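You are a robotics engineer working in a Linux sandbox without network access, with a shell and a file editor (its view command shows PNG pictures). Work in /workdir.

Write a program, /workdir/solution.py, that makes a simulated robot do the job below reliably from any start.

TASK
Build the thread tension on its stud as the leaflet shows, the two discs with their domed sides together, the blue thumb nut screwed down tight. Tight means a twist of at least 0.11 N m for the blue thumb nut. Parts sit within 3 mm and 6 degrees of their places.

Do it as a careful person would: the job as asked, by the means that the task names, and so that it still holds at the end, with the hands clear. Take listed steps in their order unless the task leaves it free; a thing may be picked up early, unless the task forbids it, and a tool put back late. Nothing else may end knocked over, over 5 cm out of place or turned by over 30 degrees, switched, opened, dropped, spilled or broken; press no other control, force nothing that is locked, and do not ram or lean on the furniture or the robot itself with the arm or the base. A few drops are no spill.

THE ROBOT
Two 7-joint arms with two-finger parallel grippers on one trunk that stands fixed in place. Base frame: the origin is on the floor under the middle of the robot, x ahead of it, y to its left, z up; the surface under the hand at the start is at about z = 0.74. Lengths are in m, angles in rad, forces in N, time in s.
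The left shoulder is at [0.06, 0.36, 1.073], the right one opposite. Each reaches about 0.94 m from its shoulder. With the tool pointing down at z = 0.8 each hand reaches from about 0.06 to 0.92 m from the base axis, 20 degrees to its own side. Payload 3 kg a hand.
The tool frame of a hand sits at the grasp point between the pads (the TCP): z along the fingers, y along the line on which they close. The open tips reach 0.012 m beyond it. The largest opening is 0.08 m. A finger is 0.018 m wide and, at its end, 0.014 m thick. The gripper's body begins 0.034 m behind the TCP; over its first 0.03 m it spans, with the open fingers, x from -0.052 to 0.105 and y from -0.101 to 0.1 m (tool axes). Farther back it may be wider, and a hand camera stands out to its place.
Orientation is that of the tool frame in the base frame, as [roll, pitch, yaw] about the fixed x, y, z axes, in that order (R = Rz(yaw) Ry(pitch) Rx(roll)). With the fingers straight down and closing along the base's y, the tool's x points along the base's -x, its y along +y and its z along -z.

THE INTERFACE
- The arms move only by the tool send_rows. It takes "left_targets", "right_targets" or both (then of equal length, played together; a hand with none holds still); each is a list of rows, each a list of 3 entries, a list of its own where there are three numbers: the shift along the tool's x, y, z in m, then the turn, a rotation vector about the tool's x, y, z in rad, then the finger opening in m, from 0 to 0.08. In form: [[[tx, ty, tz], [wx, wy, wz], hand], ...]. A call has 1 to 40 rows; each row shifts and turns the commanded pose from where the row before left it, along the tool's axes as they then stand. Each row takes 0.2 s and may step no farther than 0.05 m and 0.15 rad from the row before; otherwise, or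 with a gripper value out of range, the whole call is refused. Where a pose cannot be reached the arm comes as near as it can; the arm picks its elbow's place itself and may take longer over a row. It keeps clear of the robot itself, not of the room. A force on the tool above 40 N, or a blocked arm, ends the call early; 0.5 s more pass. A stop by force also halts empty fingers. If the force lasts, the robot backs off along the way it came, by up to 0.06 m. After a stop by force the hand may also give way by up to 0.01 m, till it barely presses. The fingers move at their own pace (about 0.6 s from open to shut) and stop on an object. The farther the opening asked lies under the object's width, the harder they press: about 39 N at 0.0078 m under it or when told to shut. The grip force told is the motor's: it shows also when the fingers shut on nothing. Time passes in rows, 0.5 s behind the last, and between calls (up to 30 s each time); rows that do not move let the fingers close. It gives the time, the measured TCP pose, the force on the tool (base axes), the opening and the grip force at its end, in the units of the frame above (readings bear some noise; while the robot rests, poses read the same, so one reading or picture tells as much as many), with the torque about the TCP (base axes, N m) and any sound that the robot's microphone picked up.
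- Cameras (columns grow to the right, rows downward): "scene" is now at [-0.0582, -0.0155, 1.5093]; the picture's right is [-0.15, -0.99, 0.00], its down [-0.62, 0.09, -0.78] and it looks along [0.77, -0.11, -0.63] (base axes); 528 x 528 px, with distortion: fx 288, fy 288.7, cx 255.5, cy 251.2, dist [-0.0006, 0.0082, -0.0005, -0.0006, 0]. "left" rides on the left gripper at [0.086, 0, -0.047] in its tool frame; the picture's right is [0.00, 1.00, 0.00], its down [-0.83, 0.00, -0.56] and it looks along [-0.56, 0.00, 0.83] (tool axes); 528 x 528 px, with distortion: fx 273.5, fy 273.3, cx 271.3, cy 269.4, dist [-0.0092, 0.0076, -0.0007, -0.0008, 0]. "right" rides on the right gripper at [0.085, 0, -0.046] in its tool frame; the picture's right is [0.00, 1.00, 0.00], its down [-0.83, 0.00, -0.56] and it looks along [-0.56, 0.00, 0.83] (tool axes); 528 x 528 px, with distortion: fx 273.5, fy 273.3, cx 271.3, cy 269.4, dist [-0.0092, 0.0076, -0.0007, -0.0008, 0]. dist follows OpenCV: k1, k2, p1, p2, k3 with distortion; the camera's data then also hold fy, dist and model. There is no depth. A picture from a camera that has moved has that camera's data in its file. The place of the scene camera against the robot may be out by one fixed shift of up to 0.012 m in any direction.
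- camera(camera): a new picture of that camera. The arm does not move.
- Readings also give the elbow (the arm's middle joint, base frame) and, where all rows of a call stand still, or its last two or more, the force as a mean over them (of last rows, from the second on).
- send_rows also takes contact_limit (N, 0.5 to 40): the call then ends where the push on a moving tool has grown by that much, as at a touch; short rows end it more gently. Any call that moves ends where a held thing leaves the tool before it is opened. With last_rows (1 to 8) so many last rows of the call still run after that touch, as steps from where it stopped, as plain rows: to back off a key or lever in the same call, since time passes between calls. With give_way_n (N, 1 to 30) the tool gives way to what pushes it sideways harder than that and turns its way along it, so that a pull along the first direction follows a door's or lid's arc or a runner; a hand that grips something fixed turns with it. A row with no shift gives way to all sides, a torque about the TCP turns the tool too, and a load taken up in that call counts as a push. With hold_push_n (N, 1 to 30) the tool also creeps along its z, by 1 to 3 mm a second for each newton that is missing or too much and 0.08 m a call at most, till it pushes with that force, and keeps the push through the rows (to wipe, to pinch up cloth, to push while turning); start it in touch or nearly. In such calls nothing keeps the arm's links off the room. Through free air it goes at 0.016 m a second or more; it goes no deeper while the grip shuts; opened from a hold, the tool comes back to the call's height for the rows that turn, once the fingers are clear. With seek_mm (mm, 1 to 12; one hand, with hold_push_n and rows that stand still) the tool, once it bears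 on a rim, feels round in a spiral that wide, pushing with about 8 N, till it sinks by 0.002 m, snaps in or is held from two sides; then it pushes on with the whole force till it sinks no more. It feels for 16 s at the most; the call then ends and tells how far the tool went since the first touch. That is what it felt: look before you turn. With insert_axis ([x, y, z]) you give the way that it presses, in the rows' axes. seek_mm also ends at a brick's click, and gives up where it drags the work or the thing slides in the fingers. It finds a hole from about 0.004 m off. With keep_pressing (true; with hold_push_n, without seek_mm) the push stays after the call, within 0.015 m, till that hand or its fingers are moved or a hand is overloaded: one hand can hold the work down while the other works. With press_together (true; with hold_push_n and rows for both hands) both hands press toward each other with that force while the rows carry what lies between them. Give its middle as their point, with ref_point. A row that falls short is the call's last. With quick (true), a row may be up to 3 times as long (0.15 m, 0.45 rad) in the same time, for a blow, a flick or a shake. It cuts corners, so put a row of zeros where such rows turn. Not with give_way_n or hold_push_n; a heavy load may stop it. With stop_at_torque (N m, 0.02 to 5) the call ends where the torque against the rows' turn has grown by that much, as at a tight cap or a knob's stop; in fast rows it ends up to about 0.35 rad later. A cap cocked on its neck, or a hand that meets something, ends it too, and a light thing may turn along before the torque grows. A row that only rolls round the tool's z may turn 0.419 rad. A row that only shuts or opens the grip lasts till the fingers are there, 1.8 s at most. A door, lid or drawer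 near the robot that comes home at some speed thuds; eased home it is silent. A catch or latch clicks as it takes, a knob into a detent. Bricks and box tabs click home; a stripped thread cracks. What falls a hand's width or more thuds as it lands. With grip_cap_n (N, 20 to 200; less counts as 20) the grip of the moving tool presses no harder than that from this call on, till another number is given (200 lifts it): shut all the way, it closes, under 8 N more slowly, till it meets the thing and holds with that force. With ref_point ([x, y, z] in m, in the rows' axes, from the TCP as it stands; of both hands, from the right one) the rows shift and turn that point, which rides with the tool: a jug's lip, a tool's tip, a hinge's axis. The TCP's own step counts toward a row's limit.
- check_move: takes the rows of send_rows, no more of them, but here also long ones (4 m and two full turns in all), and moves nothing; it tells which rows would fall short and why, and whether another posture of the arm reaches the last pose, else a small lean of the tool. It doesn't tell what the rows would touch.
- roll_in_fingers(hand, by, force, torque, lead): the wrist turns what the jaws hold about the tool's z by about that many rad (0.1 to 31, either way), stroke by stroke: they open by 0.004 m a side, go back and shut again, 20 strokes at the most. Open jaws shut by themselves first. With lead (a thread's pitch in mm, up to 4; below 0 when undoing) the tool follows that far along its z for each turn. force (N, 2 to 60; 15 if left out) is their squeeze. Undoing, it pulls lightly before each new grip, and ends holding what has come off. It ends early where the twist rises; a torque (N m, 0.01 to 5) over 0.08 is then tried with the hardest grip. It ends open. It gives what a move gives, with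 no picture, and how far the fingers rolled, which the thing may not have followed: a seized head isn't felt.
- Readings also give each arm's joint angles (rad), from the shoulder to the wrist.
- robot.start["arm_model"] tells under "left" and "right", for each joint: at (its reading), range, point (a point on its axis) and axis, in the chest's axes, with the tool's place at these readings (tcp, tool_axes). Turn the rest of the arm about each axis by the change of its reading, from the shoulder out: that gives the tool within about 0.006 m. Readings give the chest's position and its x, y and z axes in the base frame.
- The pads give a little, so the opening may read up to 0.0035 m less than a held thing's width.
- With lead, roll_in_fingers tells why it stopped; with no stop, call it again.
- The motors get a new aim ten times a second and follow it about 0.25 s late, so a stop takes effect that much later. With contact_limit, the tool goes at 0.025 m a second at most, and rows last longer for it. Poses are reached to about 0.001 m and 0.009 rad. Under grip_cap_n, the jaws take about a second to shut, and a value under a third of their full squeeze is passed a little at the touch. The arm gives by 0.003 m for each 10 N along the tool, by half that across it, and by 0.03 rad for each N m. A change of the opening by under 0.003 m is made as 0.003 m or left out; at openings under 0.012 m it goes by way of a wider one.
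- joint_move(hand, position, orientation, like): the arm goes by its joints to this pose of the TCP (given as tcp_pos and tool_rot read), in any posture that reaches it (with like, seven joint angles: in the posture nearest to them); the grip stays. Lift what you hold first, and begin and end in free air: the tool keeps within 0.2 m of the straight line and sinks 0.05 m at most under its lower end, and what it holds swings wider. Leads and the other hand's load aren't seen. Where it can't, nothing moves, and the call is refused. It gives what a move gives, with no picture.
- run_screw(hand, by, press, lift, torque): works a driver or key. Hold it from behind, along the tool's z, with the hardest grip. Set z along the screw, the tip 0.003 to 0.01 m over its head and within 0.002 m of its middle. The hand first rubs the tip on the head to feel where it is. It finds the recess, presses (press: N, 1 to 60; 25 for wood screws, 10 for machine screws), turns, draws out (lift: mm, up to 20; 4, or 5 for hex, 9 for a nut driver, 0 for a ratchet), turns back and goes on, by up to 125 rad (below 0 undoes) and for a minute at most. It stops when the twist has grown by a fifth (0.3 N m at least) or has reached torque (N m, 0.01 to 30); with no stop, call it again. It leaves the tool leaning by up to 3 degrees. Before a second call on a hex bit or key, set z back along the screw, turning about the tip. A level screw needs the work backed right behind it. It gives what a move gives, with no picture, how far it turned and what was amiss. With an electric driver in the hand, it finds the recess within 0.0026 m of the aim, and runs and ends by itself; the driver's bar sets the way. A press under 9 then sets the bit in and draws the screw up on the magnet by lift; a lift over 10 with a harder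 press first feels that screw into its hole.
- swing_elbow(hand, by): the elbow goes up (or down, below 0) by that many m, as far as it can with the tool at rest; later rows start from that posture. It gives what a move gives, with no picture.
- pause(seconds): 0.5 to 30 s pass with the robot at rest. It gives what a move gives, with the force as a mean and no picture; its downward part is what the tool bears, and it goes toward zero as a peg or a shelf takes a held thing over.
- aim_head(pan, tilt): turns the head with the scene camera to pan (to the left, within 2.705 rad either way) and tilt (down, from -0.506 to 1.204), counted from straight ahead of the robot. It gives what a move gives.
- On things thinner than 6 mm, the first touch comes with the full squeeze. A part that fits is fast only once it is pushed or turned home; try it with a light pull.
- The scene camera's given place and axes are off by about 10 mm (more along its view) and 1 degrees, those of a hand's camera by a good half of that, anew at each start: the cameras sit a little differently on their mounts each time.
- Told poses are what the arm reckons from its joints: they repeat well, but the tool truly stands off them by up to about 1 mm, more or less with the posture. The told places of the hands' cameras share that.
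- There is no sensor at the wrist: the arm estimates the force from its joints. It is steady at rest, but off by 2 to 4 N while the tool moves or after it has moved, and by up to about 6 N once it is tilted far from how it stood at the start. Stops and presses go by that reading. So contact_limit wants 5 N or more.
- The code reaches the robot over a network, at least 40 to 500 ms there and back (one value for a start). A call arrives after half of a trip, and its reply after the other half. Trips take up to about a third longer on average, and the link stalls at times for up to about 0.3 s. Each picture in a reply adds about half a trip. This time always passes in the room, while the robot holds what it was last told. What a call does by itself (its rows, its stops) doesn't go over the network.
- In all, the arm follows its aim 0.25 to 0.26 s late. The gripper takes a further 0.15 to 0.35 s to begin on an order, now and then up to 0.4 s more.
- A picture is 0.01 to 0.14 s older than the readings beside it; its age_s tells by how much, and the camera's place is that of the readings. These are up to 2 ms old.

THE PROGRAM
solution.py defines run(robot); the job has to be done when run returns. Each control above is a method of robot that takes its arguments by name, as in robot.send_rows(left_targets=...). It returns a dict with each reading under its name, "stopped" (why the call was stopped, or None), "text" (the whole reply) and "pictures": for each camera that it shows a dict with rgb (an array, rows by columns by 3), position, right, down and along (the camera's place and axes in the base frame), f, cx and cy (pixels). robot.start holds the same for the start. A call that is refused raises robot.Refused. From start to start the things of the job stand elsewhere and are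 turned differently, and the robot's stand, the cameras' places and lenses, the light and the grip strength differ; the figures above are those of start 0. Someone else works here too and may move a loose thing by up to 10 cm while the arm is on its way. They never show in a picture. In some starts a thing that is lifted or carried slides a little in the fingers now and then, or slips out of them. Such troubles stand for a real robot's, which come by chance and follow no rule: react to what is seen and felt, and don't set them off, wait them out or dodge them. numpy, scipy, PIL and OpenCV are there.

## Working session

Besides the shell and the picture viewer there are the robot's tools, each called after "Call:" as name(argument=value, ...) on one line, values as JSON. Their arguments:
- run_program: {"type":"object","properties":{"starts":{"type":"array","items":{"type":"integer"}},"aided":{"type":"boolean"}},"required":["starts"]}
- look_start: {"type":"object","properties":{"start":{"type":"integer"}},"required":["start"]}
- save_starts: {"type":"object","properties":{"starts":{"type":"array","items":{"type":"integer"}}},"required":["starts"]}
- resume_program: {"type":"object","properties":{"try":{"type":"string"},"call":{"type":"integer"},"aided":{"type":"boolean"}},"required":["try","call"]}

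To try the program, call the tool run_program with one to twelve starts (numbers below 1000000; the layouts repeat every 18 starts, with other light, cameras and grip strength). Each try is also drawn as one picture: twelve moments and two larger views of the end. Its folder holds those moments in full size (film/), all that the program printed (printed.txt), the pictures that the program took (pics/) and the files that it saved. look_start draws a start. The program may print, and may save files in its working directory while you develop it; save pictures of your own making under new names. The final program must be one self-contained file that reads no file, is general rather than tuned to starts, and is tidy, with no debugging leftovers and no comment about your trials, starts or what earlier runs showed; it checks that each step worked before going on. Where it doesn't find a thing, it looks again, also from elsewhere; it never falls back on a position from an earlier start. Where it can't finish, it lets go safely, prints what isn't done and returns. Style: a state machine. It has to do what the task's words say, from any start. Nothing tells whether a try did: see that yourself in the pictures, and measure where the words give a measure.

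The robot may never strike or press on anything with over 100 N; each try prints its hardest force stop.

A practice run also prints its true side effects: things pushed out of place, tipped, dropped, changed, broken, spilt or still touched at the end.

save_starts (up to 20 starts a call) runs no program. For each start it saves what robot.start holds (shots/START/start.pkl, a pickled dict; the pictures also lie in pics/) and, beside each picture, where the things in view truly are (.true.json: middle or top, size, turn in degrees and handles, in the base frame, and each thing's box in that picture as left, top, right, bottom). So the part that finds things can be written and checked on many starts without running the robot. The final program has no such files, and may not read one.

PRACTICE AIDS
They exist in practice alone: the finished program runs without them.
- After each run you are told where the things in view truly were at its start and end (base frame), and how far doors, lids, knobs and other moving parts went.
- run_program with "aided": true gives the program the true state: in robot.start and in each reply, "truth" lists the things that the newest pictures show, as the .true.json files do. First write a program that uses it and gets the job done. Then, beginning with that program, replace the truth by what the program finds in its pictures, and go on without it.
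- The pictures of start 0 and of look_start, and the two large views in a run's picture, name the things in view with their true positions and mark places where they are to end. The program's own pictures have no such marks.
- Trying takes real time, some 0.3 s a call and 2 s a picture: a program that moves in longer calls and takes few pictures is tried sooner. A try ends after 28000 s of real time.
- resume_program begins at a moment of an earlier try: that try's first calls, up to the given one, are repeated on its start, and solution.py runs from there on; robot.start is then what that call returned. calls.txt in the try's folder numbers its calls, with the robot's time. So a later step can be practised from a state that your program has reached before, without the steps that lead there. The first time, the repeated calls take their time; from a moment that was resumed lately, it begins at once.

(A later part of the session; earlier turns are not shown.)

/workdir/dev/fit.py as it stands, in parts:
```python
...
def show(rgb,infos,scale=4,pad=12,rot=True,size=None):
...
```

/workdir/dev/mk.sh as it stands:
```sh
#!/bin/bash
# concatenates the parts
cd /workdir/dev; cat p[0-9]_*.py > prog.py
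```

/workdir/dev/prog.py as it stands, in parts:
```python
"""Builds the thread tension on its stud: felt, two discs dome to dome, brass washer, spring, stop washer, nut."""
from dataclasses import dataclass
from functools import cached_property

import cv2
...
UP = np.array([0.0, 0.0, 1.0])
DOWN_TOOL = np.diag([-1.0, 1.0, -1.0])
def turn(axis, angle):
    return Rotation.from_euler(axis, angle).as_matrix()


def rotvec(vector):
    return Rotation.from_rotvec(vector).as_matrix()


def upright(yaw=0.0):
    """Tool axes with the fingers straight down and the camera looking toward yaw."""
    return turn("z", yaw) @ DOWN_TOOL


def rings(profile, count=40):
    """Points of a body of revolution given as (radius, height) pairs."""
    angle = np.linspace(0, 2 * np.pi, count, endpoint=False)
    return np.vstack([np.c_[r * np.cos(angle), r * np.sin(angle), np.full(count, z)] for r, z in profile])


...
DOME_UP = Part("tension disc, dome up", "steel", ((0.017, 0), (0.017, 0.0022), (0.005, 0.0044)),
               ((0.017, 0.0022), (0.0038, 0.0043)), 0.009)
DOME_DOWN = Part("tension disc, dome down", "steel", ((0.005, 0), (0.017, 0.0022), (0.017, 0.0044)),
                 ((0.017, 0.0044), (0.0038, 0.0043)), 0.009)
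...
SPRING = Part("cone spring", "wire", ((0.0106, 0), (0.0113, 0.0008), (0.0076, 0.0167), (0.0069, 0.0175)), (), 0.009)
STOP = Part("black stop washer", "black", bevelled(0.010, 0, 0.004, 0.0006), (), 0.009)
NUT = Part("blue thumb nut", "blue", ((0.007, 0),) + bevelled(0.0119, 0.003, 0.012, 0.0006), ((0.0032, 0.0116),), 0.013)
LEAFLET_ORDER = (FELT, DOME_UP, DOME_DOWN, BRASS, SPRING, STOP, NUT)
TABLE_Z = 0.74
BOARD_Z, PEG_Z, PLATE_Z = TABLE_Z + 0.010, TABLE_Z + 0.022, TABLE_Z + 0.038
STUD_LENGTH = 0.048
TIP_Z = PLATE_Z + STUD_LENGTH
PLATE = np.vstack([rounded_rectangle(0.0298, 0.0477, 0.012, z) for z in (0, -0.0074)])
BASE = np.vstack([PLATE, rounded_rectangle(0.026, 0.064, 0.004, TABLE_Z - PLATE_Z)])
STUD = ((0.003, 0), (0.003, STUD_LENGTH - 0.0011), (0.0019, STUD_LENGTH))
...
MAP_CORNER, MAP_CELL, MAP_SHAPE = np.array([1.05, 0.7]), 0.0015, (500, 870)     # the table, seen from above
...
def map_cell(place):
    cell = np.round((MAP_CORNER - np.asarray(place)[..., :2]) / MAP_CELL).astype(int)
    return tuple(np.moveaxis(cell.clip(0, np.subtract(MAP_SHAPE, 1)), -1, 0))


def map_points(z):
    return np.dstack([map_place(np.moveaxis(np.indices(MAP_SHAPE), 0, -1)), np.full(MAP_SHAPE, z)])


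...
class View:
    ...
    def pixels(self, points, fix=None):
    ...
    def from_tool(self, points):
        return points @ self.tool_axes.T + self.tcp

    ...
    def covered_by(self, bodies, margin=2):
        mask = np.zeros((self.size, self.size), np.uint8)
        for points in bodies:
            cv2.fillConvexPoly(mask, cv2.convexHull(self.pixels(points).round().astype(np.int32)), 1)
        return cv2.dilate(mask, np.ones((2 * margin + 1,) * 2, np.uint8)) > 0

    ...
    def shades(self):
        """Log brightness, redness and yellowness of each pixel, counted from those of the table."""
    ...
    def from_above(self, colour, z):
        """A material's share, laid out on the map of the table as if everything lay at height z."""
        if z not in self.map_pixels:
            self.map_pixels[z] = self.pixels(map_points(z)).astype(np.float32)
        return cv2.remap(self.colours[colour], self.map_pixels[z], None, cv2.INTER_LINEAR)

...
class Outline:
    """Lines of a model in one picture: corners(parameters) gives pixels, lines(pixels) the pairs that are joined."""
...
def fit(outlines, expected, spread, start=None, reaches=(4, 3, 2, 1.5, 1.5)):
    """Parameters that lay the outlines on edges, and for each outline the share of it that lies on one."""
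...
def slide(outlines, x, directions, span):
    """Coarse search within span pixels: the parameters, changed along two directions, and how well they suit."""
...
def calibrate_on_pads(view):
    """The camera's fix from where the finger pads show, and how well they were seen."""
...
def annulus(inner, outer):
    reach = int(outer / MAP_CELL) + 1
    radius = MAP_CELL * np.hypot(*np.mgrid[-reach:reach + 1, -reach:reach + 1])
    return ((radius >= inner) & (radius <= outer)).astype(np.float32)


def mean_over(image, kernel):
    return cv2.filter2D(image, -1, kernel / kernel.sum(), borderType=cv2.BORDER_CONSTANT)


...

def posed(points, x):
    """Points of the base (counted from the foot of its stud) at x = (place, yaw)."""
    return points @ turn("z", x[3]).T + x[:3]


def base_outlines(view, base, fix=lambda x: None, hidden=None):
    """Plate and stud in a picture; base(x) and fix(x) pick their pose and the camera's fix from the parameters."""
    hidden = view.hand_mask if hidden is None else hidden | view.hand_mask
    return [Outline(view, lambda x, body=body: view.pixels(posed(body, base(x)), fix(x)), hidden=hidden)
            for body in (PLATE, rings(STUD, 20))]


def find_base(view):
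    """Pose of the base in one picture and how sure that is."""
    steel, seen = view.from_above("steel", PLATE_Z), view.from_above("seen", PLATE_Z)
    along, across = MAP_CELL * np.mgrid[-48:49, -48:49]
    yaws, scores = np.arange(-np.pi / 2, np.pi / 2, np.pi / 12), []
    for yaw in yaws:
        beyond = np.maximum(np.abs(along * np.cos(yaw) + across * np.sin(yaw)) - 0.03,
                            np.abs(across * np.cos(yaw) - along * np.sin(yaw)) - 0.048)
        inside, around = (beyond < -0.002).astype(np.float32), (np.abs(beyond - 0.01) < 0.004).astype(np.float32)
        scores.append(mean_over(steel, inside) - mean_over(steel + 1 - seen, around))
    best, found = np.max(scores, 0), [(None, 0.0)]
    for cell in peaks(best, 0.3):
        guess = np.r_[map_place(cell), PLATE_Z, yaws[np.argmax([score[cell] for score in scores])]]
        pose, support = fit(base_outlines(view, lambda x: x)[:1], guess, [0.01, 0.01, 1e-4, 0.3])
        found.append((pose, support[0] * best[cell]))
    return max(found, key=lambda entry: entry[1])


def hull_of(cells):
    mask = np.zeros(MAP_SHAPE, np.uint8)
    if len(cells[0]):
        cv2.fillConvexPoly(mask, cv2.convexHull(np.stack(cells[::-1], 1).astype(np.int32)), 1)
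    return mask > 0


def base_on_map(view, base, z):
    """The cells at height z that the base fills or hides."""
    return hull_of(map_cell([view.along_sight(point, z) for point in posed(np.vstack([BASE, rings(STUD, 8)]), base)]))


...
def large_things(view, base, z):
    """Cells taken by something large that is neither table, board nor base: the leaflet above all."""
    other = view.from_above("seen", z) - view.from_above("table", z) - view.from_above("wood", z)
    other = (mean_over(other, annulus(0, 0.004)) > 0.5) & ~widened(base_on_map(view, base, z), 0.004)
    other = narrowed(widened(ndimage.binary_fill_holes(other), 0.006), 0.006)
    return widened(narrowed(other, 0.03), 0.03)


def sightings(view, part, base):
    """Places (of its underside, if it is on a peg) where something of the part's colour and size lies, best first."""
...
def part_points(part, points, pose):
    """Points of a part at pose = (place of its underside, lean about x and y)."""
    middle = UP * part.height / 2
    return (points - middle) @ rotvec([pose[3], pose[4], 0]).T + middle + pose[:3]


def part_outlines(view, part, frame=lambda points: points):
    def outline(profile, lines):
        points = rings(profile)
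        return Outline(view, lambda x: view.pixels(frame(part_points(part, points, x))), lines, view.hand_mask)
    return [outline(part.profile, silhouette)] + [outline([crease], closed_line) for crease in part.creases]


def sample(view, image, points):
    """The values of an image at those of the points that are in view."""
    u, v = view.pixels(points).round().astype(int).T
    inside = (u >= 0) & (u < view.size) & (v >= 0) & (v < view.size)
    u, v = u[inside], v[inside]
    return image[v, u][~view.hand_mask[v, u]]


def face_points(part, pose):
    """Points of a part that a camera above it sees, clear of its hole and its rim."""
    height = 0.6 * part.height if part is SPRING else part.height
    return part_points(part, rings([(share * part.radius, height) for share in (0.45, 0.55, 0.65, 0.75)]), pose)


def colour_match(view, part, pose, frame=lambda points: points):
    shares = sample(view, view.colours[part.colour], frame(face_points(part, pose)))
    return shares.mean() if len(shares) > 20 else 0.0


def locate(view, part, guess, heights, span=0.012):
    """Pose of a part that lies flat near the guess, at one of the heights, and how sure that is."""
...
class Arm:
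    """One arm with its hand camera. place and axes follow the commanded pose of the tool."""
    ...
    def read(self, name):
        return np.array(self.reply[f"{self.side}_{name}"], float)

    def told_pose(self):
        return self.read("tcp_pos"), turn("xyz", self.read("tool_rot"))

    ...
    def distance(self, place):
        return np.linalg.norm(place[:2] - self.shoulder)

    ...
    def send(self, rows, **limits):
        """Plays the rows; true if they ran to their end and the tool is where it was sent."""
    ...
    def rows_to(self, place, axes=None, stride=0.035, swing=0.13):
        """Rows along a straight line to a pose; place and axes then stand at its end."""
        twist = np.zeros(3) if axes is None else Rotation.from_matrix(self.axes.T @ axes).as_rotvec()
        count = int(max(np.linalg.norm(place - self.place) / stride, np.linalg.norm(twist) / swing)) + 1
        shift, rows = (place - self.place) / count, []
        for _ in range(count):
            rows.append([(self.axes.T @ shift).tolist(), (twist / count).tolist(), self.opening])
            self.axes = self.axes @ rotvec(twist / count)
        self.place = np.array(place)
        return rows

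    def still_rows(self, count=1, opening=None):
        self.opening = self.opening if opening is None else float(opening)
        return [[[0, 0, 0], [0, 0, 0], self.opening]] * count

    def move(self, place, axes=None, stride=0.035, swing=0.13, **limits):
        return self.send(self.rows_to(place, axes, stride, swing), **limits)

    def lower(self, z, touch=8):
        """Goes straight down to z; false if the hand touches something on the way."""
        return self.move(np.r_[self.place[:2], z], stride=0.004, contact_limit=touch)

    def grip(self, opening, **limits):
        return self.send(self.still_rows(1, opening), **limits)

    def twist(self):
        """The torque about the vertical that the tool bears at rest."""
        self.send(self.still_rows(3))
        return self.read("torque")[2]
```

```bash
cd /workdir/dev && head -9 ../runs/012_start0/printed.txt | cut -c1-250
```

```text
back 351.3 [ 0.6679 -0.1746  0.835 ] 0.41 F [ 0.3 -0.6  0.5] T 0.01 w 0.0328  
roll 0.8 0.803 1 [(0.828, -152.0, 0)] 358.0 [ 0.6683 -0.1752  0.8347] -0.397 F [ 0.1 -0.2 -0.7] T -0.05 w 0.036  
back 360.8 [ 0.6677 -0.1753  0.8351] 0.604 F [ 1.   0.5 -0.1] T -0.14 w 0.032  
roll 1.2 1.204 2 [(0.828, 138.0, 0)] 368.7 [ 0.6682 -0.1743  0.836 ] -0.604 F [ 0.2 -0.4 -1.2] T 0.04 w 0.036  
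back 371.7 [ 0.6676 -0.1754  0.8338] 0.759 F [-0.3  0.8  0.1] T -0.18 w 0.032  
roll 1.5 1.501 2 [(0.828, 53.0, 0)] 379.5 [ 0.6686 -0.1743  0.8339] -0.749 F [ 0.8 -0.3  0. ] T -0.1 w 0.036  
back 382.8 [ 0.6676 -0.1759  0.835 ] 1.004 F [ 1.   0.  -0.8] T 0.08 w 0.032  
roll 2.0 2.007 2 [(0.828, -63.0, 0)] 391.6 [ 0.6686 -0.174   0.8344] -1.004 F [ 1.  -1.2  0.7] T -0.19 w 0.036  
stroke0 [(0.827, -178.0, 0)] 399.1 [ 0.6685 -0.174   0.8346] -1.006 F [5.3 2.6 1.1] T -0.18 w 0.0232  
```

```bash
cd /workdir/dev
python3 - <<'EOF'
s=open('p3_arm.py').read()
old=s[s.index("        shift, rows = (place"):s.index("    def still_rows")]
s=s.replace(old,'''        start, rows = self.place, []
        for k in range(1, count + 1):
            shift = np.round(self.axes.T @ (start + (place - start) * k / count - self.place), 4)
            rows.append([shift.tolist(), (twist / count).tolist(), self.opening])
            self.place, self.axes = self.place + self.axes @ shift, self.axes @ rotvec(twist / count)
        return rows

''')
s=s[:s.index("    def twist")]+'''    def roll(self, by, torque):
        """Screws what is between the fingers down by one stroke; true if the twist rose to the torque."""
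        self.reply = self.robot.roll_in_fingers(hand=self.side, by=by, force=15, torque=torque, lead=1000 * PITCH)
        self.place, self.axes = self.told_pose()
        return "torque asked for" in (self.reply["stopped"] or "")
'''
open('p3_arm.py','w').write(s)

s=open('p1_geometry.py').read()
s=s.replace("STUD_LENGTH = 0.048\n","STUD_LENGTH, PITCH = 0.048, 0.001\n")
s=s.replace("from dataclasses import dataclass\n","from dataclasses import dataclass\nfrom enum import Enum, auto\n")
open('p1_geometry.py','w').write(s)

s=open('p2_finding.py').read()
a=s.index("def posed"); b=s.index("def find_base")
s=s[:a]+'''def posed(points, pose):
    """Points of the base, counted from the foot of its stud, at pose = (place, yaw)."""
    return points @ turn("z", pose[3]).T + pose[:3]


'''+s[b:]
s=s.replace('''        pose, support = fit(base_outlines(view, lambda x: x)[:1], guess, [0.01, 0.01, 1e-4, 0.3])
''','''        plate = Outline(view, lambda x: view.pixels(posed(PLATE, x)), hidden=view.hand_mask)
        pose, support = fit([plate], guess, [0.01, 0.01, 1e-4, 0.3])
''')
s=s.replace('''def base_on_map(''','''def find_stud(view, base, bare_from, hidden):
    """The stud's tip as this close picture shows it, and how sure that is. The stud is bare above bare_from."""
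    def outline(points):
        return Outline(view, lambda x: view.pixels(posed(points @ rotvec([x[4], x[5], 0]).T, x)), hidden=hidden)
    outlines = [outline(PLATE), outline(rings(((STUD[0][0], bare_from - PLATE_Z),) + STUD[1:], 20))]
    start, _ = slide(outlines, np.r_[base, 0, 0], np.eye(6)[:2], 25)
    x, support = fit(outlines, np.r_[base, 0, 0], [0.01, 0.01, 0.002, 0.1, 0.008, 0.008], start)
    return posed(rotvec([x[4], x[5], 0]) @ UP * STUD_LENGTH, x), support[0]


def base_on_map(''')
s+='''

def unevenness(view, part, pose, frame=lambda points: points):
    """How much the brightness varies over a part's face: little on a flat one, much on a dome or on coils."""
    light = sample(view, view.shades[..., 0], frame(face_points(part, pose)))
    return light.std() if len(light) else 0.0


def in_hand(view):
    """The frame of a held part: from the TCP, and with the base's axes when the tool is upright at yaw 0."""
    return lambda points: view.from_tool(points @ DOWN_TOOL)


def find_in_hand(view, part, before):
    """Pose of the held part in the hand's frame, and how sure that is."""
    outlines = part_outlines(view, part, in_hand(view))
    start, _ = slide(outlines, before, np.eye(5)[1:3], 30)
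    pose, support = fit(outlines, before, [0.001, 0.0003, 0.002, 0.01, 0.05], start, reaches=(3, 2, 1.5, 1.5))
    return pose, support[0] * min(1, 1.5 * colour_match(view, part, pose, in_hand(view)))
'''
open('p2_finding.py','w').write(s)
EOF
cat > p4_room.py <<'EOF'


# ---------------------------------------------------------------- room for the hands

TRAVEL_Z = TIP_Z + 0.032        # a held part clears the stud at this height of the TCP
REACH = 0.79                    # from the shoulder, with the tool upright
YAWS = np.radians(np.arange(-75, 76, 5))
BODY_RISE = 0.034               # the gripper's body begins this far above the TCP
BODY = np.stack(np.meshgrid(np.linspace(-0.105, 0.052, 27), np.linspace(-0.101, 0.101, 35)), -1).reshape(-1, 2)


def signed_distance(mask):
    if not mask.any():
        return np.ones(MAP_SHAPE)
    return MAP_CELL * (ndimage.distance_transform_edt(~mask) - ndimage.distance_transform_edt(mask))


class Room:
    """What stands on the table: the base, tall things (the leaflet), and where the top is bare."""

    def __init__(self, base):
        self.base = base
        self.to_base = signed_distance(hull_of(map_cell(posed(BASE, base))))
        self.tall, self.bare = np.zeros(MAP_SHAPE, bool), np.zeros(MAP_SHAPE, bool)
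        self.to_tall = self.to_clutter = None

    def learn(self, views):
        """Replaces what these pictures show."""
        seen, bare, tall = (np.zeros(MAP_SHAPE, bool) for _ in range(3))
        for view in views:
            seen |= view.from_above("seen", TABLE_Z) == 1
            bare |= mean_over(view.from_above("table", TABLE_Z), annulus(0, 0.003)) > 0.5
            patches, count = ndimage.label(large_things(view, self.base, TABLE_Z))
            for cells in (np.nonzero(patches == k + 1) for k in range(count)):
                if len(cells[0]) * MAP_CELL ** 2 > 0.01:
                    tall |= hull_of(cells)
        self.bare, self.tall = bare | self.bare & ~seen, tall | self.tall & ~bare
        self.to_tall, self.to_clutter = signed_distance(self.tall), signed_distance(~self.bare)

    def clearance(self, place, yaw, opening=0.0):
        """The least gap between an upright hand at this pose and what stands around it."""
        def spread(points):
            return points @ turn("z", yaw)[:2, :2].T + place[:2]
        body = spread(BODY)
        gaps = [self.to_tall[map_cell(body)].min()]
        if place[2] + BODY_RISE < TIP_Z + 0.01:
            gaps.append(np.linalg.norm(body - self.base[:2], axis=1).min() - 0.005)
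        tips = spread(np.array([[x, side * (opening / 2 + y)] for x in (-0.009, 0.009) for y in (0, 0.014)
                                for side in (-1, 1)]))
        if place[2] < PLATE_Z:
            gaps.append(self.to_base[map_cell(tips)].min())
        if place[2] < BOARD_Z + 0.008:
            gaps.append(self.to_clutter[map_cell(tips)].min() + 0.01)
        return min(gaps)

    def best_yaw(self, place, opening=0.0, shunned=()):
        def merit(yaw):
            near_shunned = any(abs(yaw - other) < 0.4 for other in shunned)
            return min(self.clearance(place, yaw, opening), 0.02) - 0.002 * abs(yaw) - 0.05 * near_shunned
        return max(YAWS, key=merit)

    def stroke(self, place):
        """The yaws between which a hand can turn to and fro at this place."""
        first = last = best = self.best_yaw(place)
        least = min(self.clearance(place, best) - 0.012, 0.005)
        while first < best + 1 and self.clearance(place, first + 0.05) > least:
            first += 0.05
        while last > best - 1 and self.clearance(place, last - 0.05) > least:
            last -= 0.05
        return max(first, best + 0.25), min(last, best - 0.25)

    def way_is_clear(self, start, start_yaw, end, end_yaw):
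        gaps = [self.clearance(start + (end - start) * share, start_yaw + (end_yaw - start_yaw) * share)
                for share in np.linspace(0, 1, 21)]
        return min(gaps) >= min(gaps[0], gaps[-1], 0.015) - 0.002

    def free_spot(self, arms):
        """A bare place on the table that these arms reach, near the base."""
        places = map_points(TABLE_Z)[::5, ::5].reshape(-1, 3)
        from_base = np.linalg.norm(places[:, :2] - self.base[:2], axis=1)
        merit = np.minimum(self.to_clutter[map_cell(places)], 0.07) - 0.02 * from_base
        merit += np.minimum(self.to_tall[map_cell(places)] - 0.14, 0) + np.minimum(from_base - 0.14, 0)
        for arm in arms:
            merit += 2 * np.minimum(REACH - 0.04 - np.linalg.norm(places[:, :2] - arm.shoulder, axis=1), 0)
        return places[merit.argmax()]
EOF
cat > p5_job.py <<'EOF'


# ---------------------------------------------------------------- the job

VANTAGES = ((0.55, 0.21, 1.08), (0.46, 0.34, 1.06), (0.64, 0.16, 1.05), (0.42, 0.16, 1.0))     # x, outward, z
PARKED = (0.38, 0.48, 1.0)
LEVELS = (PEG_Z, BOARD_Z, TABLE_Z, PLATE_Z)     # what a loose part can lie on
TIPS = 0.0123                                   # from the TCP to the finger tips
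GRIP_N = 30
TIGHT = 0.2                                     # N m; the task asks for 0.11 at least


class State(Enum):
    SURVEY = auto()
    CHOOSE = auto()
    APPROACH = auto()
    GRASP = auto()
    LAY_DOWN = auto()
    THREAD = auto()
    INSPECT = auto()
    SCREW = auto()
    WITHDRAW = auto()
    DONE = auto()


def apart(one, other):
    return np.linalg.norm(one[:2] - other[:2])


def at_height(place, z):
    return np.r_[place[:2], z]


def yaw_of(axes):
    return np.arctan2(-axes[0, 1], axes[1, 1])


class Job:
    def __init__(self, robot):
        self.arms = [Arm(robot, side) for side in ("left", "right")]
        self.arm = None             # the one at work
        self.room = None
        self.built = 0              # how many parts of the leaflet's order are in place
        self.views = []             # the pictures of the last survey
        self.ruled_out = []         # places in those pictures where the wanted part is not
        self.emptied = []           # places in those pictures that parts have been taken from
        self.target = None          # where the wanted part is thought to lie
        self.shunned = []           # yaws at which the hand met something on its way to the part
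        self.held = None            # the pose of the part in the hand
        self.surveys = self.attempts = 0    # for the part in work

    def run(self):
        state = State.SURVEY
        while state is not State.DONE:
            state = getattr(self, state.name.lower())()

    # ---- helpers

    @property
    def part(self):
        return LEAFLET_ORDER[self.built]

    @property
    def seat(self):
        """The height of the underside of the part in work, once it is in its place."""
        return PLATE_Z + sum(part.height for part in LEAFLET_ORDER[:self.built])

    def holding(self):
        return abs(self.arm.width - 2 * self.part.radius + 0.0015) < (0.006 if self.part is SPRING else 0.003)

    def travel(self, arm, place, yaw=0.0):
        """Takes a hand to a place at the height of travel or above it, keeping clear of tall things."""
        rows = arm.rows_to(at_height(arm.place, TRAVEL_Z), stride=0.02) if arm.place[2] < TRAVEL_Z - 0.01 else []
        if self.room and not self.room.way_is_clear(arm.place, yaw_of(arm.axes), place, yaw):
            back = min(arm.place[0], place[0]) - 0.1
            rows += arm.rows_to(np.r_[back, arm.place[1:]]) + arm.rows_to(np.r_[back, place[1:]], upright(yaw))
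        return arm.send(rows + arm.rows_to(place, upright(yaw)))

    def park(self, arm):
        place = np.multiply(PARKED, [1, arm.outward, 1])
        if np.linalg.norm(arm.place - place) > 0.03:
            self.travel(arm, place)

    def lost(self):
        print(f"The {self.part.name} has left the fingers; looking for it.")
        self.arm.grip(0.05)
        return State.SURVEY

    # ---- states

    def survey(self):
        """Both hands look over the table, each time from somewhere else."""
        self.surveys += 1
        if self.surveys > 2 * len(VANTAGES):
            print(f"Cannot find the {self.part.name if self.room else 'stud'}.")
            return State.WITHDRAW
        vantage = VANTAGES[(self.surveys - 1) % len(VANTAGES)]
        self.views, self.ruled_out, self.emptied = [], [], []
        for arm in sorted(self.arms, key=lambda arm: arm is not self.arm):
            arm.opening = 0.08
            self.travel(arm, np.multiply(vantage, [1, arm.outward, 1]))
            view = arm.look()
            if arm.fix_support < 0.6:
                arm.fix, arm.fix_support = calibrate_on_pads(view)
                view.fix = arm.fix
            self.views.append(view)
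        if self.room is None:
            base, sureness = max(map(find_base, self.views), key=lambda found: found[1])
            if sureness < 0.5:
                return State.SURVEY
            self.room = Room(base)
        self.room.learn(self.views)
        return State.CHOOSE

    def choose(self):
        """Takes the likeliest place of the wanted part from the survey."""
        part, candidates = self.part, []
        for view in self.views:
            for place, score in sightings(view, part, self.room.base):
                if all(apart(place, other) > 0.025 for other in self.ruled_out + self.emptied):
                    if part.colour == "steel":
                        score += 0.3 * (disc_side(view, part, np.r_[place, 0, 0]) is part)
                    candidates.append((score, place))
        if not candidates:
            return State.SURVEY
        self.target, self.shunned = max(candidates, key=lambda candidate: candidate[0])[1], []
        return State.APPROACH

    def approach(self):
        """Brings a hand over the part and measures where it lies, from two heights."""
        part, base = self.part, self.room.base
        self.attempts += 1
        if self.attempts > 20:
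            print(f"Cannot get the {part.name} onto the stud.")
            return State.WITHDRAW
        able = [arm for arm in self.arms if arm.distance(self.target) < REACH]
        if not able:
            self.ruled_out.append(self.target)
            return State.CHOOSE
        arm = min(able, key=lambda arm: max(arm.distance(self.target), arm.distance(base)) - 0.03 * (arm is self.arm))
        self.park(self.arms[arm is self.arms[0]])
        self.arm, arm.opening = arm, 2 * part.radius + 0.016
        yaw = self.room.best_yaw(self.target + UP * part.grip_height, arm.opening, self.shunned)
        self.travel(arm, at_height(self.target, TRAVEL_Z), yaw)

        view = arm.look()
        for place, _ in sorted(sightings(view, part, base), key=lambda sighting: apart(sighting[0], self.target)):
            if all(apart(place, other) > 0.025 for other in self.ruled_out):
                high = locate(view, part, place, LEVELS)
                pose, sureness = max(high, key=lambda found: found[1])
                if sureness > 0.4 and is_part(view, part, pose):
                    break
        else:
            self.ruled_out.append(self.target)
            return State.CHOOSE
        if apart(pose, self.target) > 0.03:
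            self.emptied.append(self.target)
            self.target = pose[:3]
            return State.APPROACH

        arm.move(at_height(pose, PLATE_Z + 0.032), upright(yaw), stride=0.02)
        view = arm.look()
        low = [locate(view, part, guess, [level], span=0.005)[0] for (guess, _), level in zip(high, LEVELS)]
        misfit = [apart(one, other) - 0.003 * (a + b) for (one, a), (other, b) in zip(high, low)]
        level = int(np.argmin(misfit))
        if low[level][1] < 0.4 or apart(high[level][0], low[level][0]) > 0.003:
            return State.APPROACH
        self.target = at_height(low[level][0], LEVELS[level])
        return State.GRASP

    def grasp(self):
        """Sets the open fingers round the part, looks once more, shuts them and lifts."""
        part, arm, level = self.part, self.arm, self.target[2]
        yaw = self.room.best_yaw(self.target + UP * part.grip_height, arm.opening, self.shunned)
        arm.move(at_height(self.target, arm.place[2]), upright(yaw))
        if level == PEG_Z:
            arm.lower(level + part.grip_height)
        elif not arm.lower(level + TIPS - 0.004, touch=6):
            arm.move(arm.place + UP * 0.0005)
        if arm.place[2] > level + max(part.grip_height, TIPS) + 0.002:
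            self.shunned.append(yaw)
            return State.APPROACH

        view = arm.look()
        (pose, sureness), = locate(view, part, self.target, [level], span=0.004)
        if sureness < 0.3 or apart(pose, arm.place) > 0.004:
            return State.APPROACH
        if apart(pose, arm.place) > 0.0007:
            arm.move(at_height(pose, arm.place[2]))
        offset = (pose[:3] - arm.place) @ arm.axes @ DOWN_TOOL
        self.held = np.array([offset[0], 0, offset[2], 0, 0])
        arm.grip(0, grip_cap_n=GRIP_N)
        if not self.holding():
            arm.grip(2 * part.radius + 0.016)
            return State.APPROACH
        self.emptied.append(self.target)
        arm.move(arm.place + UP * 0.012, stride=0.006)
        return State.THREAD if arm.distance(self.room.base) < REACH + 0.01 else State.LAY_DOWN

    def lay_down(self):
        """Puts the held part on the bare table, where either hand can take it afresh."""
        part, arm = self.part, self.arm
        spot = self.room.free_spot(self.arms)
        self.travel(arm, at_height(spot, TRAVEL_Z), self.room.best_yaw(spot + UP * TIPS))
        if self.holding():
            arm.move(at_height(spot, TABLE_Z + 0.035), stride=0.025)
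        if not self.holding():
            return self.lost()
        arm.lower(TABLE_Z + TIPS - 0.004, touch=6)
        arm.send(arm.rows_to(arm.place + UP * 0.0003) + arm.still_rows(1, 2 * part.radius + 0.016))
        self.target, self.shunned = spot, []
        return State.APPROACH

    def thread(self):
        """Centres the held part over the stud, lowers it on and lets it slide home."""
        part, arm, base = self.part, self.arm, self.room.base
        yaw = self.room.best_yaw(at_height(base, TIP_Z))
        self.travel(arm, at_height(base, TRAVEL_Z), yaw)
        for _ in range(4):
            if not self.holding():
                return self.lost()
            view = arm.look()
            self.held, _ = find_in_hand(view, part, self.held)
            body = in_hand(view)(part_points(part, rings(part.profile), self.held))
            tip, sureness = find_stud(view, base, self.seat, view.hand_mask | view.covered_by([body], 3))
            miss = tip + UP * 0.012 - in_hand(view)(self.held[:3])
            arm.move(arm.place + miss, upright(yaw), stride=0.01)
            if np.linalg.norm(miss) < 0.001:
                break

        def sunk():
            return TIP_Z - (arm.place[2] + self.held[2])
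        bottom = max(TIP_Z - 0.027, self.seat + (0.002 if part is NUT else 0.005)) - self.held[2]
        if not arm.lower(bottom) and sunk() < 0.0025 and self.holding():
            arm.send(arm.still_rows(3), hold_push_n=6, seek_mm=3)
            arm.move(at_height(arm.place, max(arm.place[2], bottom)))
        if not self.holding():
            return self.lost()
        if sunk() < 0.0025:
            self.attempts += 1
            return State.THREAD if self.attempts < 20 else State.WITHDRAW
        if part is NUT:
            return State.SCREW
        arm.grip(2 * part.radius + 0.01)
        return State.INSPECT

    def inspect(self):
        """Checks that the part sits on the stud where the leaflet shows it."""
        part, arm = self.part, self.arm
        arm.opening = 0.05
        arm.move(at_height(arm.place, TRAVEL_Z), stride=0.02)
        view = arm.look()
        (pose, sureness), = locate(view, part, at_height(self.room.base, self.seat), [self.seat], span=0.004)
        print(f"The {part.name} is in place.")
        self.built, self.surveys, self.attempts, self.ruled_out = self.built + 1, 0, 0, []
        return State.WITHDRAW if part is NUT else State.CHOOSE

    def screw(self):
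        """Turns the nut down, in strokes that keep the hand clear of the leaflet, till it is tight."""
        arm = self.arm
        place, turned, tight = arm.place.copy(), 0.0, 0
        first, last = self.room.stroke(place)
        while tight < 2 and turned < 9 * 2 * np.pi:
            arm.send(arm.still_rows(1, 2 * NUT.radius + 0.012)
                     + arm.rows_to(place - UP * PITCH * turned / (2 * np.pi), upright(first), swing=0.4),
                     grip_cap_n=200)
            tight = tight + 1 if arm.roll(first - last, TIGHT) else 0
            turned += arm.reply["fingers rolled"]
        return State.INSPECT

    def withdraw(self):
        """Takes both hands clear and tells what is left undone."""
        for arm in sorted(self.arms, key=lambda arm: arm is not self.arm):
            self.park(arm)
        if self.built < len(LEAFLET_ORDER):
            print("Not done:", ", ".join(part.name for part in LEAFLET_ORDER[self.built:]))
        return State.DONE


def run(robot):
    Job(robot).run()
EOF
cat >> p2_finding.py <<'EOF'


def disc_side(view, part, pose):
    """Which way up a tension disc lies: its flat side is evenly lit, its dome is not."""
    return DOME_UP if unevenness(view, part, pose) > 0.045 else DOME_DOWN


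def is_part(view, part, pose):
    if part is SPRING:
        return unevenness(view, part, pose) > 0.1
    return part.colour != "steel" or disc_side(view, part, pose) is part
EOF
cat > tail_dev.py <<'EOF'


# ================= development tail
import pickle as _pk, time as _tm
np.set_printoptions(precision=4, suppress=True, linewidth=200)
_L = {'views': [], 'truth': {}, 't': 0}
def _mm(v): return '[' + ' '.join(f'{x*1e3:.1f}' for x in v) + ']'
class _Robot:
    def __init__(s, r): s._r = r; s.start = r.start; s.Refused = r.Refused; s.n = 0
    def __getattr__(s, k):
        f = getattr(s._r, k)
        def g(**kw):
            r = f(**kw); s.n += 1; _L['n'] = s.n; _L['t'] = r.get('time', _L['t'])
            if r.get('stopped') or r.get('sound'):
                h = 'left' if 'left_targets' in kw or kw.get('hand') == 'left' else 'right'
                print(f"    #{s.n} t{_L['t']} STOP {(r['stopped'] or '').split(';')[0][:150]} | {r.get('sound','')} z={r.get(h+'_tcp_pos')} w={r.get(h+'_width')}")
            for t in r.get('truth', []) or []:
                if k == 'camera': _L.setdefault('now', []).append(t)
            return r
        return g
_look = Arm.look
def look(s):
    _L['now'] = []; v = _look(s); j = _L['job']
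    _L['views'].append(dict(state=_L['state'], built=j.built, h=s.side, n=_L['n'], fix=s.fix, mount=s.mount, w=v.opening, truth=_L['now'], held=j.held, base=j.room and j.room.base, target=j.target,
        pic=dict(rgb=v.rgb, position=v.told_place, right=v.told_axes[:, 0], down=v.told_axes[:, 1], along=v.told_axes[:, 2], f=v.focal[0], fy=v.focal[1], cx=v.centre[0], cy=v.centre[1], dist=v.dist)))
    tr = [(t['centre'], t['tilt']) for t in _L['now'] if j.built < 7 and t['name'][:4] == j.part.name[:4]]
    print(f"  view{len(_L['views'])-1} #{_L['n']} {s.side} tcp{_mm(v.tcp)} yaw{yaw_of(v.tool_axes):.2f} w{v.opening} truth{tr}")
    return v
Arm.look = look
def _wrap(name, fmt):
    f = globals()[name]
    def g(*a, **k):
        r = f(*a, **k); print('     ', name, fmt(r)); return r
    globals()[name] = g
_wrap('locate', lambda r: ' '.join(f'{_mm(p[:3])}{s:.2f}' for p, s in r))
_wrap('find_stud', lambda r: f'{_mm(r[0])} {r[1]:.2f}')
_wrap('find_in_hand', lambda r: f'{_mm(r[0])} {r[1]:.2f}')
_wrap('unevenness', lambda r: f'{r:.3f}')
for _s in State:
    if _s is not State.DONE:
        def _mk(_s, f):
            def g(s):
                _L['job'] = s; _L['state'] = _s.name
                print(f"{_s.name} t{_L['t']} #{_L.get('n')} built{s.built}", '' if s.target is None else _mm(s.target), '' if s.held is None else _mm(s.held)); return f(s)
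            return g
        setattr(Job, _s.name.lower(), _mk(_s, getattr(Job, _s.name.lower())))
_run = run
def run(robot):
    import io, contextlib, traceback
    buf = io.StringIO()
    try:
        with contextlib.redirect_stdout(buf): _run(_Robot(robot))
    finally:
        open('log.txt', 'w').write(buf.getvalue()); _pk.dump(_L['views'], open('views.pkl', 'wb'))
        print('\n'.join(l for l in buf.getvalue().splitlines() if l[:3] in ('The', 'Not', 'Can') and 'in place' not in l), 'built', _L['job'].built)
EOF
./mk.sh; cat prog.py tail_dev.py > ../solution.py; python3 -c "import prog"
```

```text
(no output)
```

Call:
run_program(starts=[0,17], aided=true)

```text
start 0: the program ran to its end; ended at 461 s after 182 calls; force stops 1, the hardest at 40 N; side effects: none; picture: runs/013_start0/film.png
truly, at the start (base frame, m): red felt washer middle [0.577, -0.3, 0.764], turned -79.0 degrees; tension disc middle [0.658, 0.07, 0.764], turned -107.0 degrees; tension disc middle [0.589, -0.365, 0.764], turned -79.0 degrees; brass release washer middle [0.618, -0.056, 0.764], turned -107.0 degrees; cone spring middle [0.677, 0.133, 0.771], turned -107.0 degrees; black stop washer middle [0.565, -0.235, 0.764], turned -79.0 degrees; blue thumb nut middle [0.638, 0.007, 0.768], turned -107.0 degrees; short peg board middle [0.577, -0.3, 0.753], turned -79.0 degrees; long peg board middle [0.648, 0.038, 0.753], turned -107.0 degrees
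truly, at the end (base frame, m): red felt washer middle [0.669, -0.175, 0.78], turned -79.0 degrees; tension disc middle [0.669, -0.175, 0.784], turned -108.0 degrees; tension disc middle [0.669, -0.175, 0.789], turned -79.0 degrees; brass release washer middle [0.669, -0.175, 0.793], turned -117.0 degrees; cone spring middle [0.669, -0.174, 0.804], turned -107.0 degrees; black stop washer middle [0.669, -0.175, 0.814], turned -79.0 degrees; blue thumb nut middle [0.669, -0.175, 0.822], turned -121.0 degrees; short peg board middle [0.577, -0.3, 0.753], turned -79.0 degrees
 built 7

start 17: the program ran to its end; ended at 558 s after 240 calls; force stops 0; side effects: none; picture: runs/013_start17/film.png
truly, at the start (base frame, m): red felt washer middle [0.7, -0.254, 0.764], turned -61.0 degrees; tension disc middle [0.714, 0.112, 0.764], turned -78.0 degrees; tension disc middle [0.732, -0.311, 0.764], turned -61.0 degrees; brass release washer middle [0.741, -0.017, 0.764], turned -78.0 degrees; cone spring middle [0.7, 0.177, 0.771], turned -78.0 degrees; black stop washer middle [0.668, -0.196, 0.764], turned -61.0 degrees; blue thumb nut middle [0.727, 0.047, 0.768], turned -78.0 degrees; long peg board middle [0.721, 0.08, 0.753], turned -78.0 degrees; short peg board middle [0.7, -0.254, 0.753], turned -61.0 degrees
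truly, at the end (base frame, m): red felt washer middle [0.78, -0.109, 0.78], turned -61.0 degrees; tension disc middle [0.78, -0.109, 0.784], turned -77.0 degrees; tension disc middle [0.78, -0.11, 0.789], turned -61.0 degrees; brass release washer middle [0.78, -0.109, 0.793], turned -48.0 degrees; cone spring middle [0.78, -0.109, 0.804], turned -77.0 degrees; black stop washer middle [0.78, -0.109, 0.814], turned -61.0 degrees; blue thumb nut middle [0.78, -0.11, 0.822], turned -91.0 degrees
 built 7
```

```bash
cd /workdir; cut -c1-190 runs/013_start0/log.txt | head -150
```

```text
SURVEY t0 #None built0  
  view0 #2 left tcp[549.8 210.1 1080.2] yaw0.00 w0.08 truth[([0.577, -0.3, 0.764], 0)]
  view1 #4 right tcp[550.5 -210.0 1079.5] yaw0.00 w0.08 truth[([0.577, -0.3, 0.764], 0)]
CHOOSE t4.5 #4 built0  
APPROACH t4.5 #4 built0 [575.4 -301.2 762.0] 
  view2 #7 right tcp[575.5 -301.9 858.0] yaw0.00 w0.046 truth[([0.577, -0.3, 0.764], 0)]
      locate [577.3 -300.2 761.8]0.87 [585.9 -299.6 750.1]0.64 [592.0 -298.5 740.0]0.44 [565.1 -300.7 778.0]0.45
  view3 #9 right tcp[576.7 -300.5 810.0] yaw0.00 w0.046 truth[([0.577, -0.3, 0.764], 0)]
      locate [577.8 -300.0 761.9]0.96
      locate [590.1 -299.0 750.1]0.58
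      locate [600.4 -298.0 740.0]0.34
      locate [560.8 -301.3 777.9]0.39
GRASP t14.7 #9 built0 [577.8 -300.0 762.0] 
  view4 #12 right tcp[578.2 -300.5 771.2] yaw0.00 w0.046 truth[([0.577, -0.3, 0.764], 0)]
      locate [577.4 -300.0 762.1]0.86
THREAD t25.2 #15 built0 [577.8 -300.0 762.0] [-0.0 0.0 -9.1 0.0 0.0]
  view5 #17 right tcp[667.9 -177.7 857.3] yaw-0.00 w0.0284 truth[([0.668, -0.178, 0.85], 1)]
      find_in_hand [0.0 0.1 -9.3 -6.1 6.8] 1.00
      find_stud [669.6 -175.1 825.8] 0.97
  view6 #19 right tcp[669.1 -174.9 847.7] yaw-0.00 w0.0284 truth[([0.669, -0.175, 0.84], 0)]
      find_in_hand [-0.2 0.2 -9.2 -8.1 9.5] 1.00
      find_stud [669.7 -175.0 825.8] 0.96
  view7 #21 right tcp[669.9 -175.0 846.7] yaw0.00 w0.0284 truth[([0.67, -0.175, 0.839], 0)]
      find_in_hand [-0.2 0.2 -9.2 -8.7 10.0] 0.99
      find_stud [669.5 -175.1 825.8] 0.96
    #23 t37.6 STOP stopped in row 6 (right hand): the force on the tool changed by as much as was asked |  z=[0.6698, -0.1749, 0.8344] w=0.0284
    #24 t44.6 STOP stopped in row 3 (right hand): it sank and bears again, or is held from two sides |  z=[0.6696, -0.1754, 0.7925] w=0.0284
INSPECT t47.2 #26 built0 [577.8 -300.0 762.0] [-0.2 0.2 -9.2 -8.7 10.0]
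  view8 #28 right tcp[669.3 -175.6 858.1] yaw-0.00 w0.0496 truth[([0.669, -0.175, 0.78], 0)]
      locate [669.0 -175.3 777.9]0.95
The red felt washer is in place.
CHOOSE t48.8 #28 built1 [577.8 -300.0 762.0] [-0.2 0.2 -9.2 -8.7 10.0]
      unevenness 0.282
      unevenness 0.166
      unevenness 0.030
APPROACH t48.8 #28 built1 [657.0 66.0 762.0] [-0.2 0.2 -9.2 -8.7 10.0]
  view9 #30 right tcp[657.5 66.3 857.6] yaw-0.00 w0.0496 truth[([0.658, 0.07, 0.764], 0), ([0.589, -0.365, 0.764], 180)]
      locate [657.4 69.3 762.2]0.86 [665.7 67.7 750.1]0.61 [674.5 69.0 740.0]0.42 [645.8 68.0 778.1]0.57
      unevenness 0.173
  view10 #32 right tcp[657.6 68.5 809.9] yaw-0.00 w0.0496 truth[([0.658, 0.07, 0.764], 0), ([0.589, -0.365, 0.764], 180)]
      locate [657.8 69.4 762.2]0.85
      locate [669.7 66.9 750.1]0.45
      locate [679.4 64.8 740.1]0.33
      locate [640.3 69.2 778.0]0.38
GRASP t54.9 #32 built1 [657.8 69.4 762.0] [-0.2 0.2 -9.2 -8.7 10.0]
  view11 #35 right tcp[656.8 69.9 770.9] yaw0.01 w0.0496 truth[([0.658, 0.07, 0.764], 0), ([0.589, -0.365, 0.764], 180)]
      locate [657.8 69.5 762.1]0.90
THREAD t65.2 #38 built1 [657.8 69.4 762.0] [0.0 0.0 -8.8 0.0 0.0]
  view12 #40 right tcp[667.2 -177.5 858.4] yaw-0.00 w0.032 truth[([0.667, -0.178, 0.852], 0), ([0.589, -0.365, 0.764], 180)]
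      find_in_hand [-0.1 0.1 -8.8 -2.0 5.0] 0.93
      find_stud [669.3 -175.1 826.2] 0.96
  view13 #42 right tcp[669.1 -175.6 847.3] yaw-0.00 w0.032 truth[([0.669, -0.176, 0.841], 0), ([0.589, -0.365, 0.764], 180)]
      find_in_hand [-0.3 0.1 -8.7 -2.3 6.2] 0.93
      find_stud [669.6 -175.3 825.8] 0.95
  view14 #44 right tcp[670.0 -174.5 845.9] yaw-0.00 w0.032 truth[([0.67, -0.175, 0.839], 0), ([0.589, -0.365, 0.764], 180)]
      find_in_hand [-0.5 0.1 -8.6 -0.5 7.4] 0.92
      find_stud [669.4 -175.2 825.9] 0.96
INSPECT t79.0 #47 built1 [657.8 69.4 762.0] [-0.5 0.1 -8.6 -0.5 7.4]
  view15 #49 right tcp[670.0 -175.4 858.1] yaw-0.00 w0.0504 truth[([0.669, -0.175, 0.784], 0), ([0.589, -0.365, 0.764], 180)]
      locate [669.6 -175.6 781.9]0.73
The tension disc, dome up is in place.
CHOOSE t80.6 #49 built2 [657.8 69.4 762.0] [-0.5 0.1 -8.6 -0.5 7.4]
      unevenness 0.030
APPROACH t80.6 #49 built2 [587.5 -366.2 762.0] [-0.5 0.1 -8.6 -0.5 7.4]
  view16 #51 right tcp[587.7 -366.5 858.7] yaw-0.00 w0.0504 truth[([0.669, -0.175, 0.784], 0), ([0.589, -0.365, 0.764], 180)]
      locate [589.6 -365.0 762.3]0.66 [598.1 -363.8 750.1]0.52 [604.7 -368.2 740.1]0.34 [577.2 -365.1 778.0]0.52
      unevenness 0.037
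  view17 #53 right tcp[589.3 -365.4 809.8] yaw-0.00 w0.0504 truth[([0.669, -0.175, 0.784], 0), ([0.589, -0.365, 0.764], 180)]
      locate [589.6 -364.9 762.0]0.80
      locate [601.7 -367.5 750.1]0.42
      locate [611.2 -361.9 740.0]0.30
      locate [576.1 -361.7 777.7]0.28
GRASP t86.5 #53 built2 [589.6 -364.9 762.0] [-0.5 0.1 -8.6 -0.5 7.4]
  view18 #56 right tcp[589.6 -364.7 771.8] yaw-0.00 w0.0504 truth[([0.669, -0.175, 0.784], 0), ([0.589, -0.365, 0.764], 180)]
      locate [589.9 -365.0 762.2]0.95
THREAD t95.8 #58 built2 [589.6 -364.9 762.0] [0.2 0.0 -9.6 0.0 0.0]
  view19 #60 right tcp[666.9 -177.0 857.3] yaw-0.00 w0.0328 truth[([0.669, -0.175, 0.784], 0), ([0.667, -0.177, 0.85], 180)]
      find_in_hand [-0.1 0.1 -9.5 0.4 6.8] 0.97
      find_stud [669.3 -175.4 826.2] 0.97
  view20 #62 right tcp[669.7 -176.0 847.5] yaw-0.00 w0.0328 truth[([0.669, -0.175, 0.784], 0), ([0.669, -0.176, 0.84], 180)]
      find_in_hand [-0.1 0.1 -9.5 0.5 6.4] 0.96
      find_stud [669.6 -175.2 825.8] 0.97
INSPECT t107.6 #65 built2 [589.6 -364.9 762.0] [-0.1 0.1 -9.5 0.5 6.4]
  view21 #67 right tcp[669.7 -175.3 857.9] yaw-0.00 w0.0504 truth[([0.669, -0.176, 0.784], 0), ([0.669, -0.175, 0.789], 180)]
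      locate [669.0 -175.4 786.6]0.66
The tension disc, dome down is in place.
CHOOSE t109.2 #67 built3 [589.6 -364.9 762.0] [-0.1 0.1 -9.5 0.5 6.4]
APPROACH t109.2 #67 built3 [617.8 -57.8 762.0] [-0.1 0.1 -9.5 0.5 6.4]
  view22 #69 right tcp[616.7 -57.8 858.5] yaw0.18 w0.0424 truth[([0.618, -0.056, 0.764], 0)]
      locate [617.9 -56.7 762.0]0.71 [626.4 -55.3 750.1]0.75 [631.7 -53.8 740.1]0.46 [606.4 -59.6 778.0]0.54
  view23 #71 right tcp[627.0 -55.4 809.7] yaw0.17 w0.0424 truth[([0.618, -0.056, 0.764], 0)]
      locate [618.3 -56.5 762.1]0.85
      locate [629.1 -54.0 750.1]0.58
      locate [638.9 -56.7 740.0]0.45
      locate [602.6 -57.8 778.0]0.40
GRASP t115.0 #71 built3 [618.3 -56.5 762.0] [-0.1 0.1 -9.5 0.5 6.4]
  view24 #74 right tcp[618.4 -56.1 771.2] yaw0.17 w0.0424 truth[([0.618, -0.056, 0.764], 0)]
      locate [618.5 -56.1 762.0]0.94
THREAD t123.9 #76 built3 [618.3 -56.5 762.0] [0.2 0.0 -9.3 0.0 0.0]
  view25 #78 right tcp[666.5 -177.9 858.1] yaw0.00 w0.026 truth[([0.667, -0.178, 0.851], 0)]
      find_in_hand [0.2 0.1 -9.0 -2.9 15.6] 1.00
      find_stud [669.5 -175.2 826.1] 0.96
  view26 #80 right tcp[669.5 -175.5 847.1] yaw0.00 w0.026 truth[([0.67, -0.175, 0.84], 0)]
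      find_in_hand [0.1 0.1 -8.9 -3.6 16.6] 1.00
      find_stud [669.5 -175.3 825.9] 0.96
    #82 t132.2 STOP stopped in row 5 (right hand): the force on the tool changed by as much as was asked |  z=[0.6695, -0.1743, 0.835] w=0.026
    #83 t136.8 STOP stopped in row 3 (right hand): the force on the tool passed its limit at 40 N (the readings are from after the stop) |  z=[0.6687, -0.1757, 0.8034] w=0.026
INSPECT t139.6 #85 built3 [618.3 -56.5 762.0] [0.1 0.1 -8.9 -3.6 16.6]
  view27 #87 right tcp[669.0 -175.9 857.6] yaw-0.00 w0.05 truth[([0.669, -0.176, 0.793], 0)]
      locate [669.0 -175.9 790.7]0.98
The brass release washer is in place.
CHOOSE t141.2 #87 built4 [618.3 -56.5 762.0] [0.1 0.1 -8.9 -3.6 16.6]
APPROACH t141.2 #87 built4 [671.4 132.4 762.0] [0.1 0.1 -8.9 -3.6 16.6]
  view28 #89 right tcp[671.8 133.0 857.4] yaw0.00 w0.0384 truth[([0.677, 0.133, 0.771], 0)]
      locate [677.3 132.2 761.9]0.95 [684.7 132.6 750.1]0.80 [690.3 131.9 740.1]0.70 [662.8 132.4 777.9]0.51
      unevenness 0.241
  view29 #91 right tcp[676.5 132.3 810.6] yaw0.00 w0.0384 truth[([0.677, 0.133, 0.771], 0)]
      locate [678.0 132.5 761.9]0.97
      locate [689.2 132.4 750.2]0.79
      locate [698.3 129.3 740.0]0.66
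      locate [659.4 134.4 778.0]0.47
GRASP t147.7 #91 built4 [678.0 132.5 762.0] [0.1 0.1 -8.9 -3.6 16.6]
  view30 #94 right tcp[678.4 131.8 770.8] yaw0.00 w0.0384 truth[([0.677, 0.133, 0.771], 0)]
      locate [678.6 132.5 761.6]0.85
THREAD t158.1 #97 built4 [678.0 132.5 762.0] [-0.0 0.0 -9.2 0.0 0.0]
  view31 #99 right tcp[666.2 -176.9 859.4] yaw-0.01 w0.0212 truth[([0.665, -0.177, 0.861], 1)]
      find_in_hand [-0.5 -0.0 -7.9 -0.2 -11.7] 0.96
      find_stud [669.5 -175.4 825.9] 0.96
  view32 #101 right tcp[669.7 -175.2 845.7] yaw0.00 w0.0212 truth[([0.668, -0.175, 0.847], 1)]
      find_in_hand [-0.5 -0.1 -7.9 -0.5 -10.9] 0.91
      find_stud [669.5 -175.2 825.9] 0.94
INSPECT t170.0 #104 built4 [678.0 132.5 762.0] [-0.5 -0.1 -7.9 -0.5 -10.9]
  view33 #106 right tcp[670.1 -174.9 858.0] yaw0.00 w0.0504 truth[([0.669, -0.174, 0.804], 0)]
      locate [669.3 -174.5 794.7]0.87
The cone spring is in place.
CHOOSE t171.6 #106 built5 [678.0 132.5 762.0] [-0.5 -0.1 -7.9 -0.5 -10.9]
APPROACH t171.6 #106 built5 [563.4 -236.2 762.0] [-0.5 -0.1 -7.9 -0.5 -10.9]
  view34 #108 right tcp[562.8 -236.0 857.7] yaw-0.00 w0.0364 truth[([0.565, -0.235, 0.764], 0)]
      locate [565.0 -235.5 761.8]1.00 [571.8 -235.7 750.0]0.46 [579.8 -234.7 740.0]0.52 [555.4 -234.1 778.0]0.32
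  view35 #110 right tcp[565.5 -235.2 809.9] yaw-0.00 w0.0364 truth[([0.565, -0.235, 0.764], 0)]
      locate [565.6 -235.2 761.8]1.00
      locate [575.1 -235.7 750.0]0.36
      locate [586.9 -234.2 740.0]0.43
      locate [551.7 -235.9 778.0]0.38
GRASP t177.2 #110 built5 [565.6 -235.2 762.0] [-0.5 -0.1 -7.9 -0.5 -10.9]
  view36 #113 right tcp[565.7 -235.0 770.7] yaw-0.00 w0.0364 truth[([0.565, -0.235, 0.764], 0)]
      locate [566.0 -235.0 761.9]1.00
THREAD t186.3 #115 built5 [565.6 -235.2 762.0] [0.3 0.0 -8.9 0.0 0.0]
  view37 #117 right tcp[667.0 -177.1 857.9] yaw0.01 w0.0188 truth[([0.667, -0.177, 0.851], 0)]
      find_in_hand [0.2 0.0 -9.0 -2.1 0.5] 1.00
```

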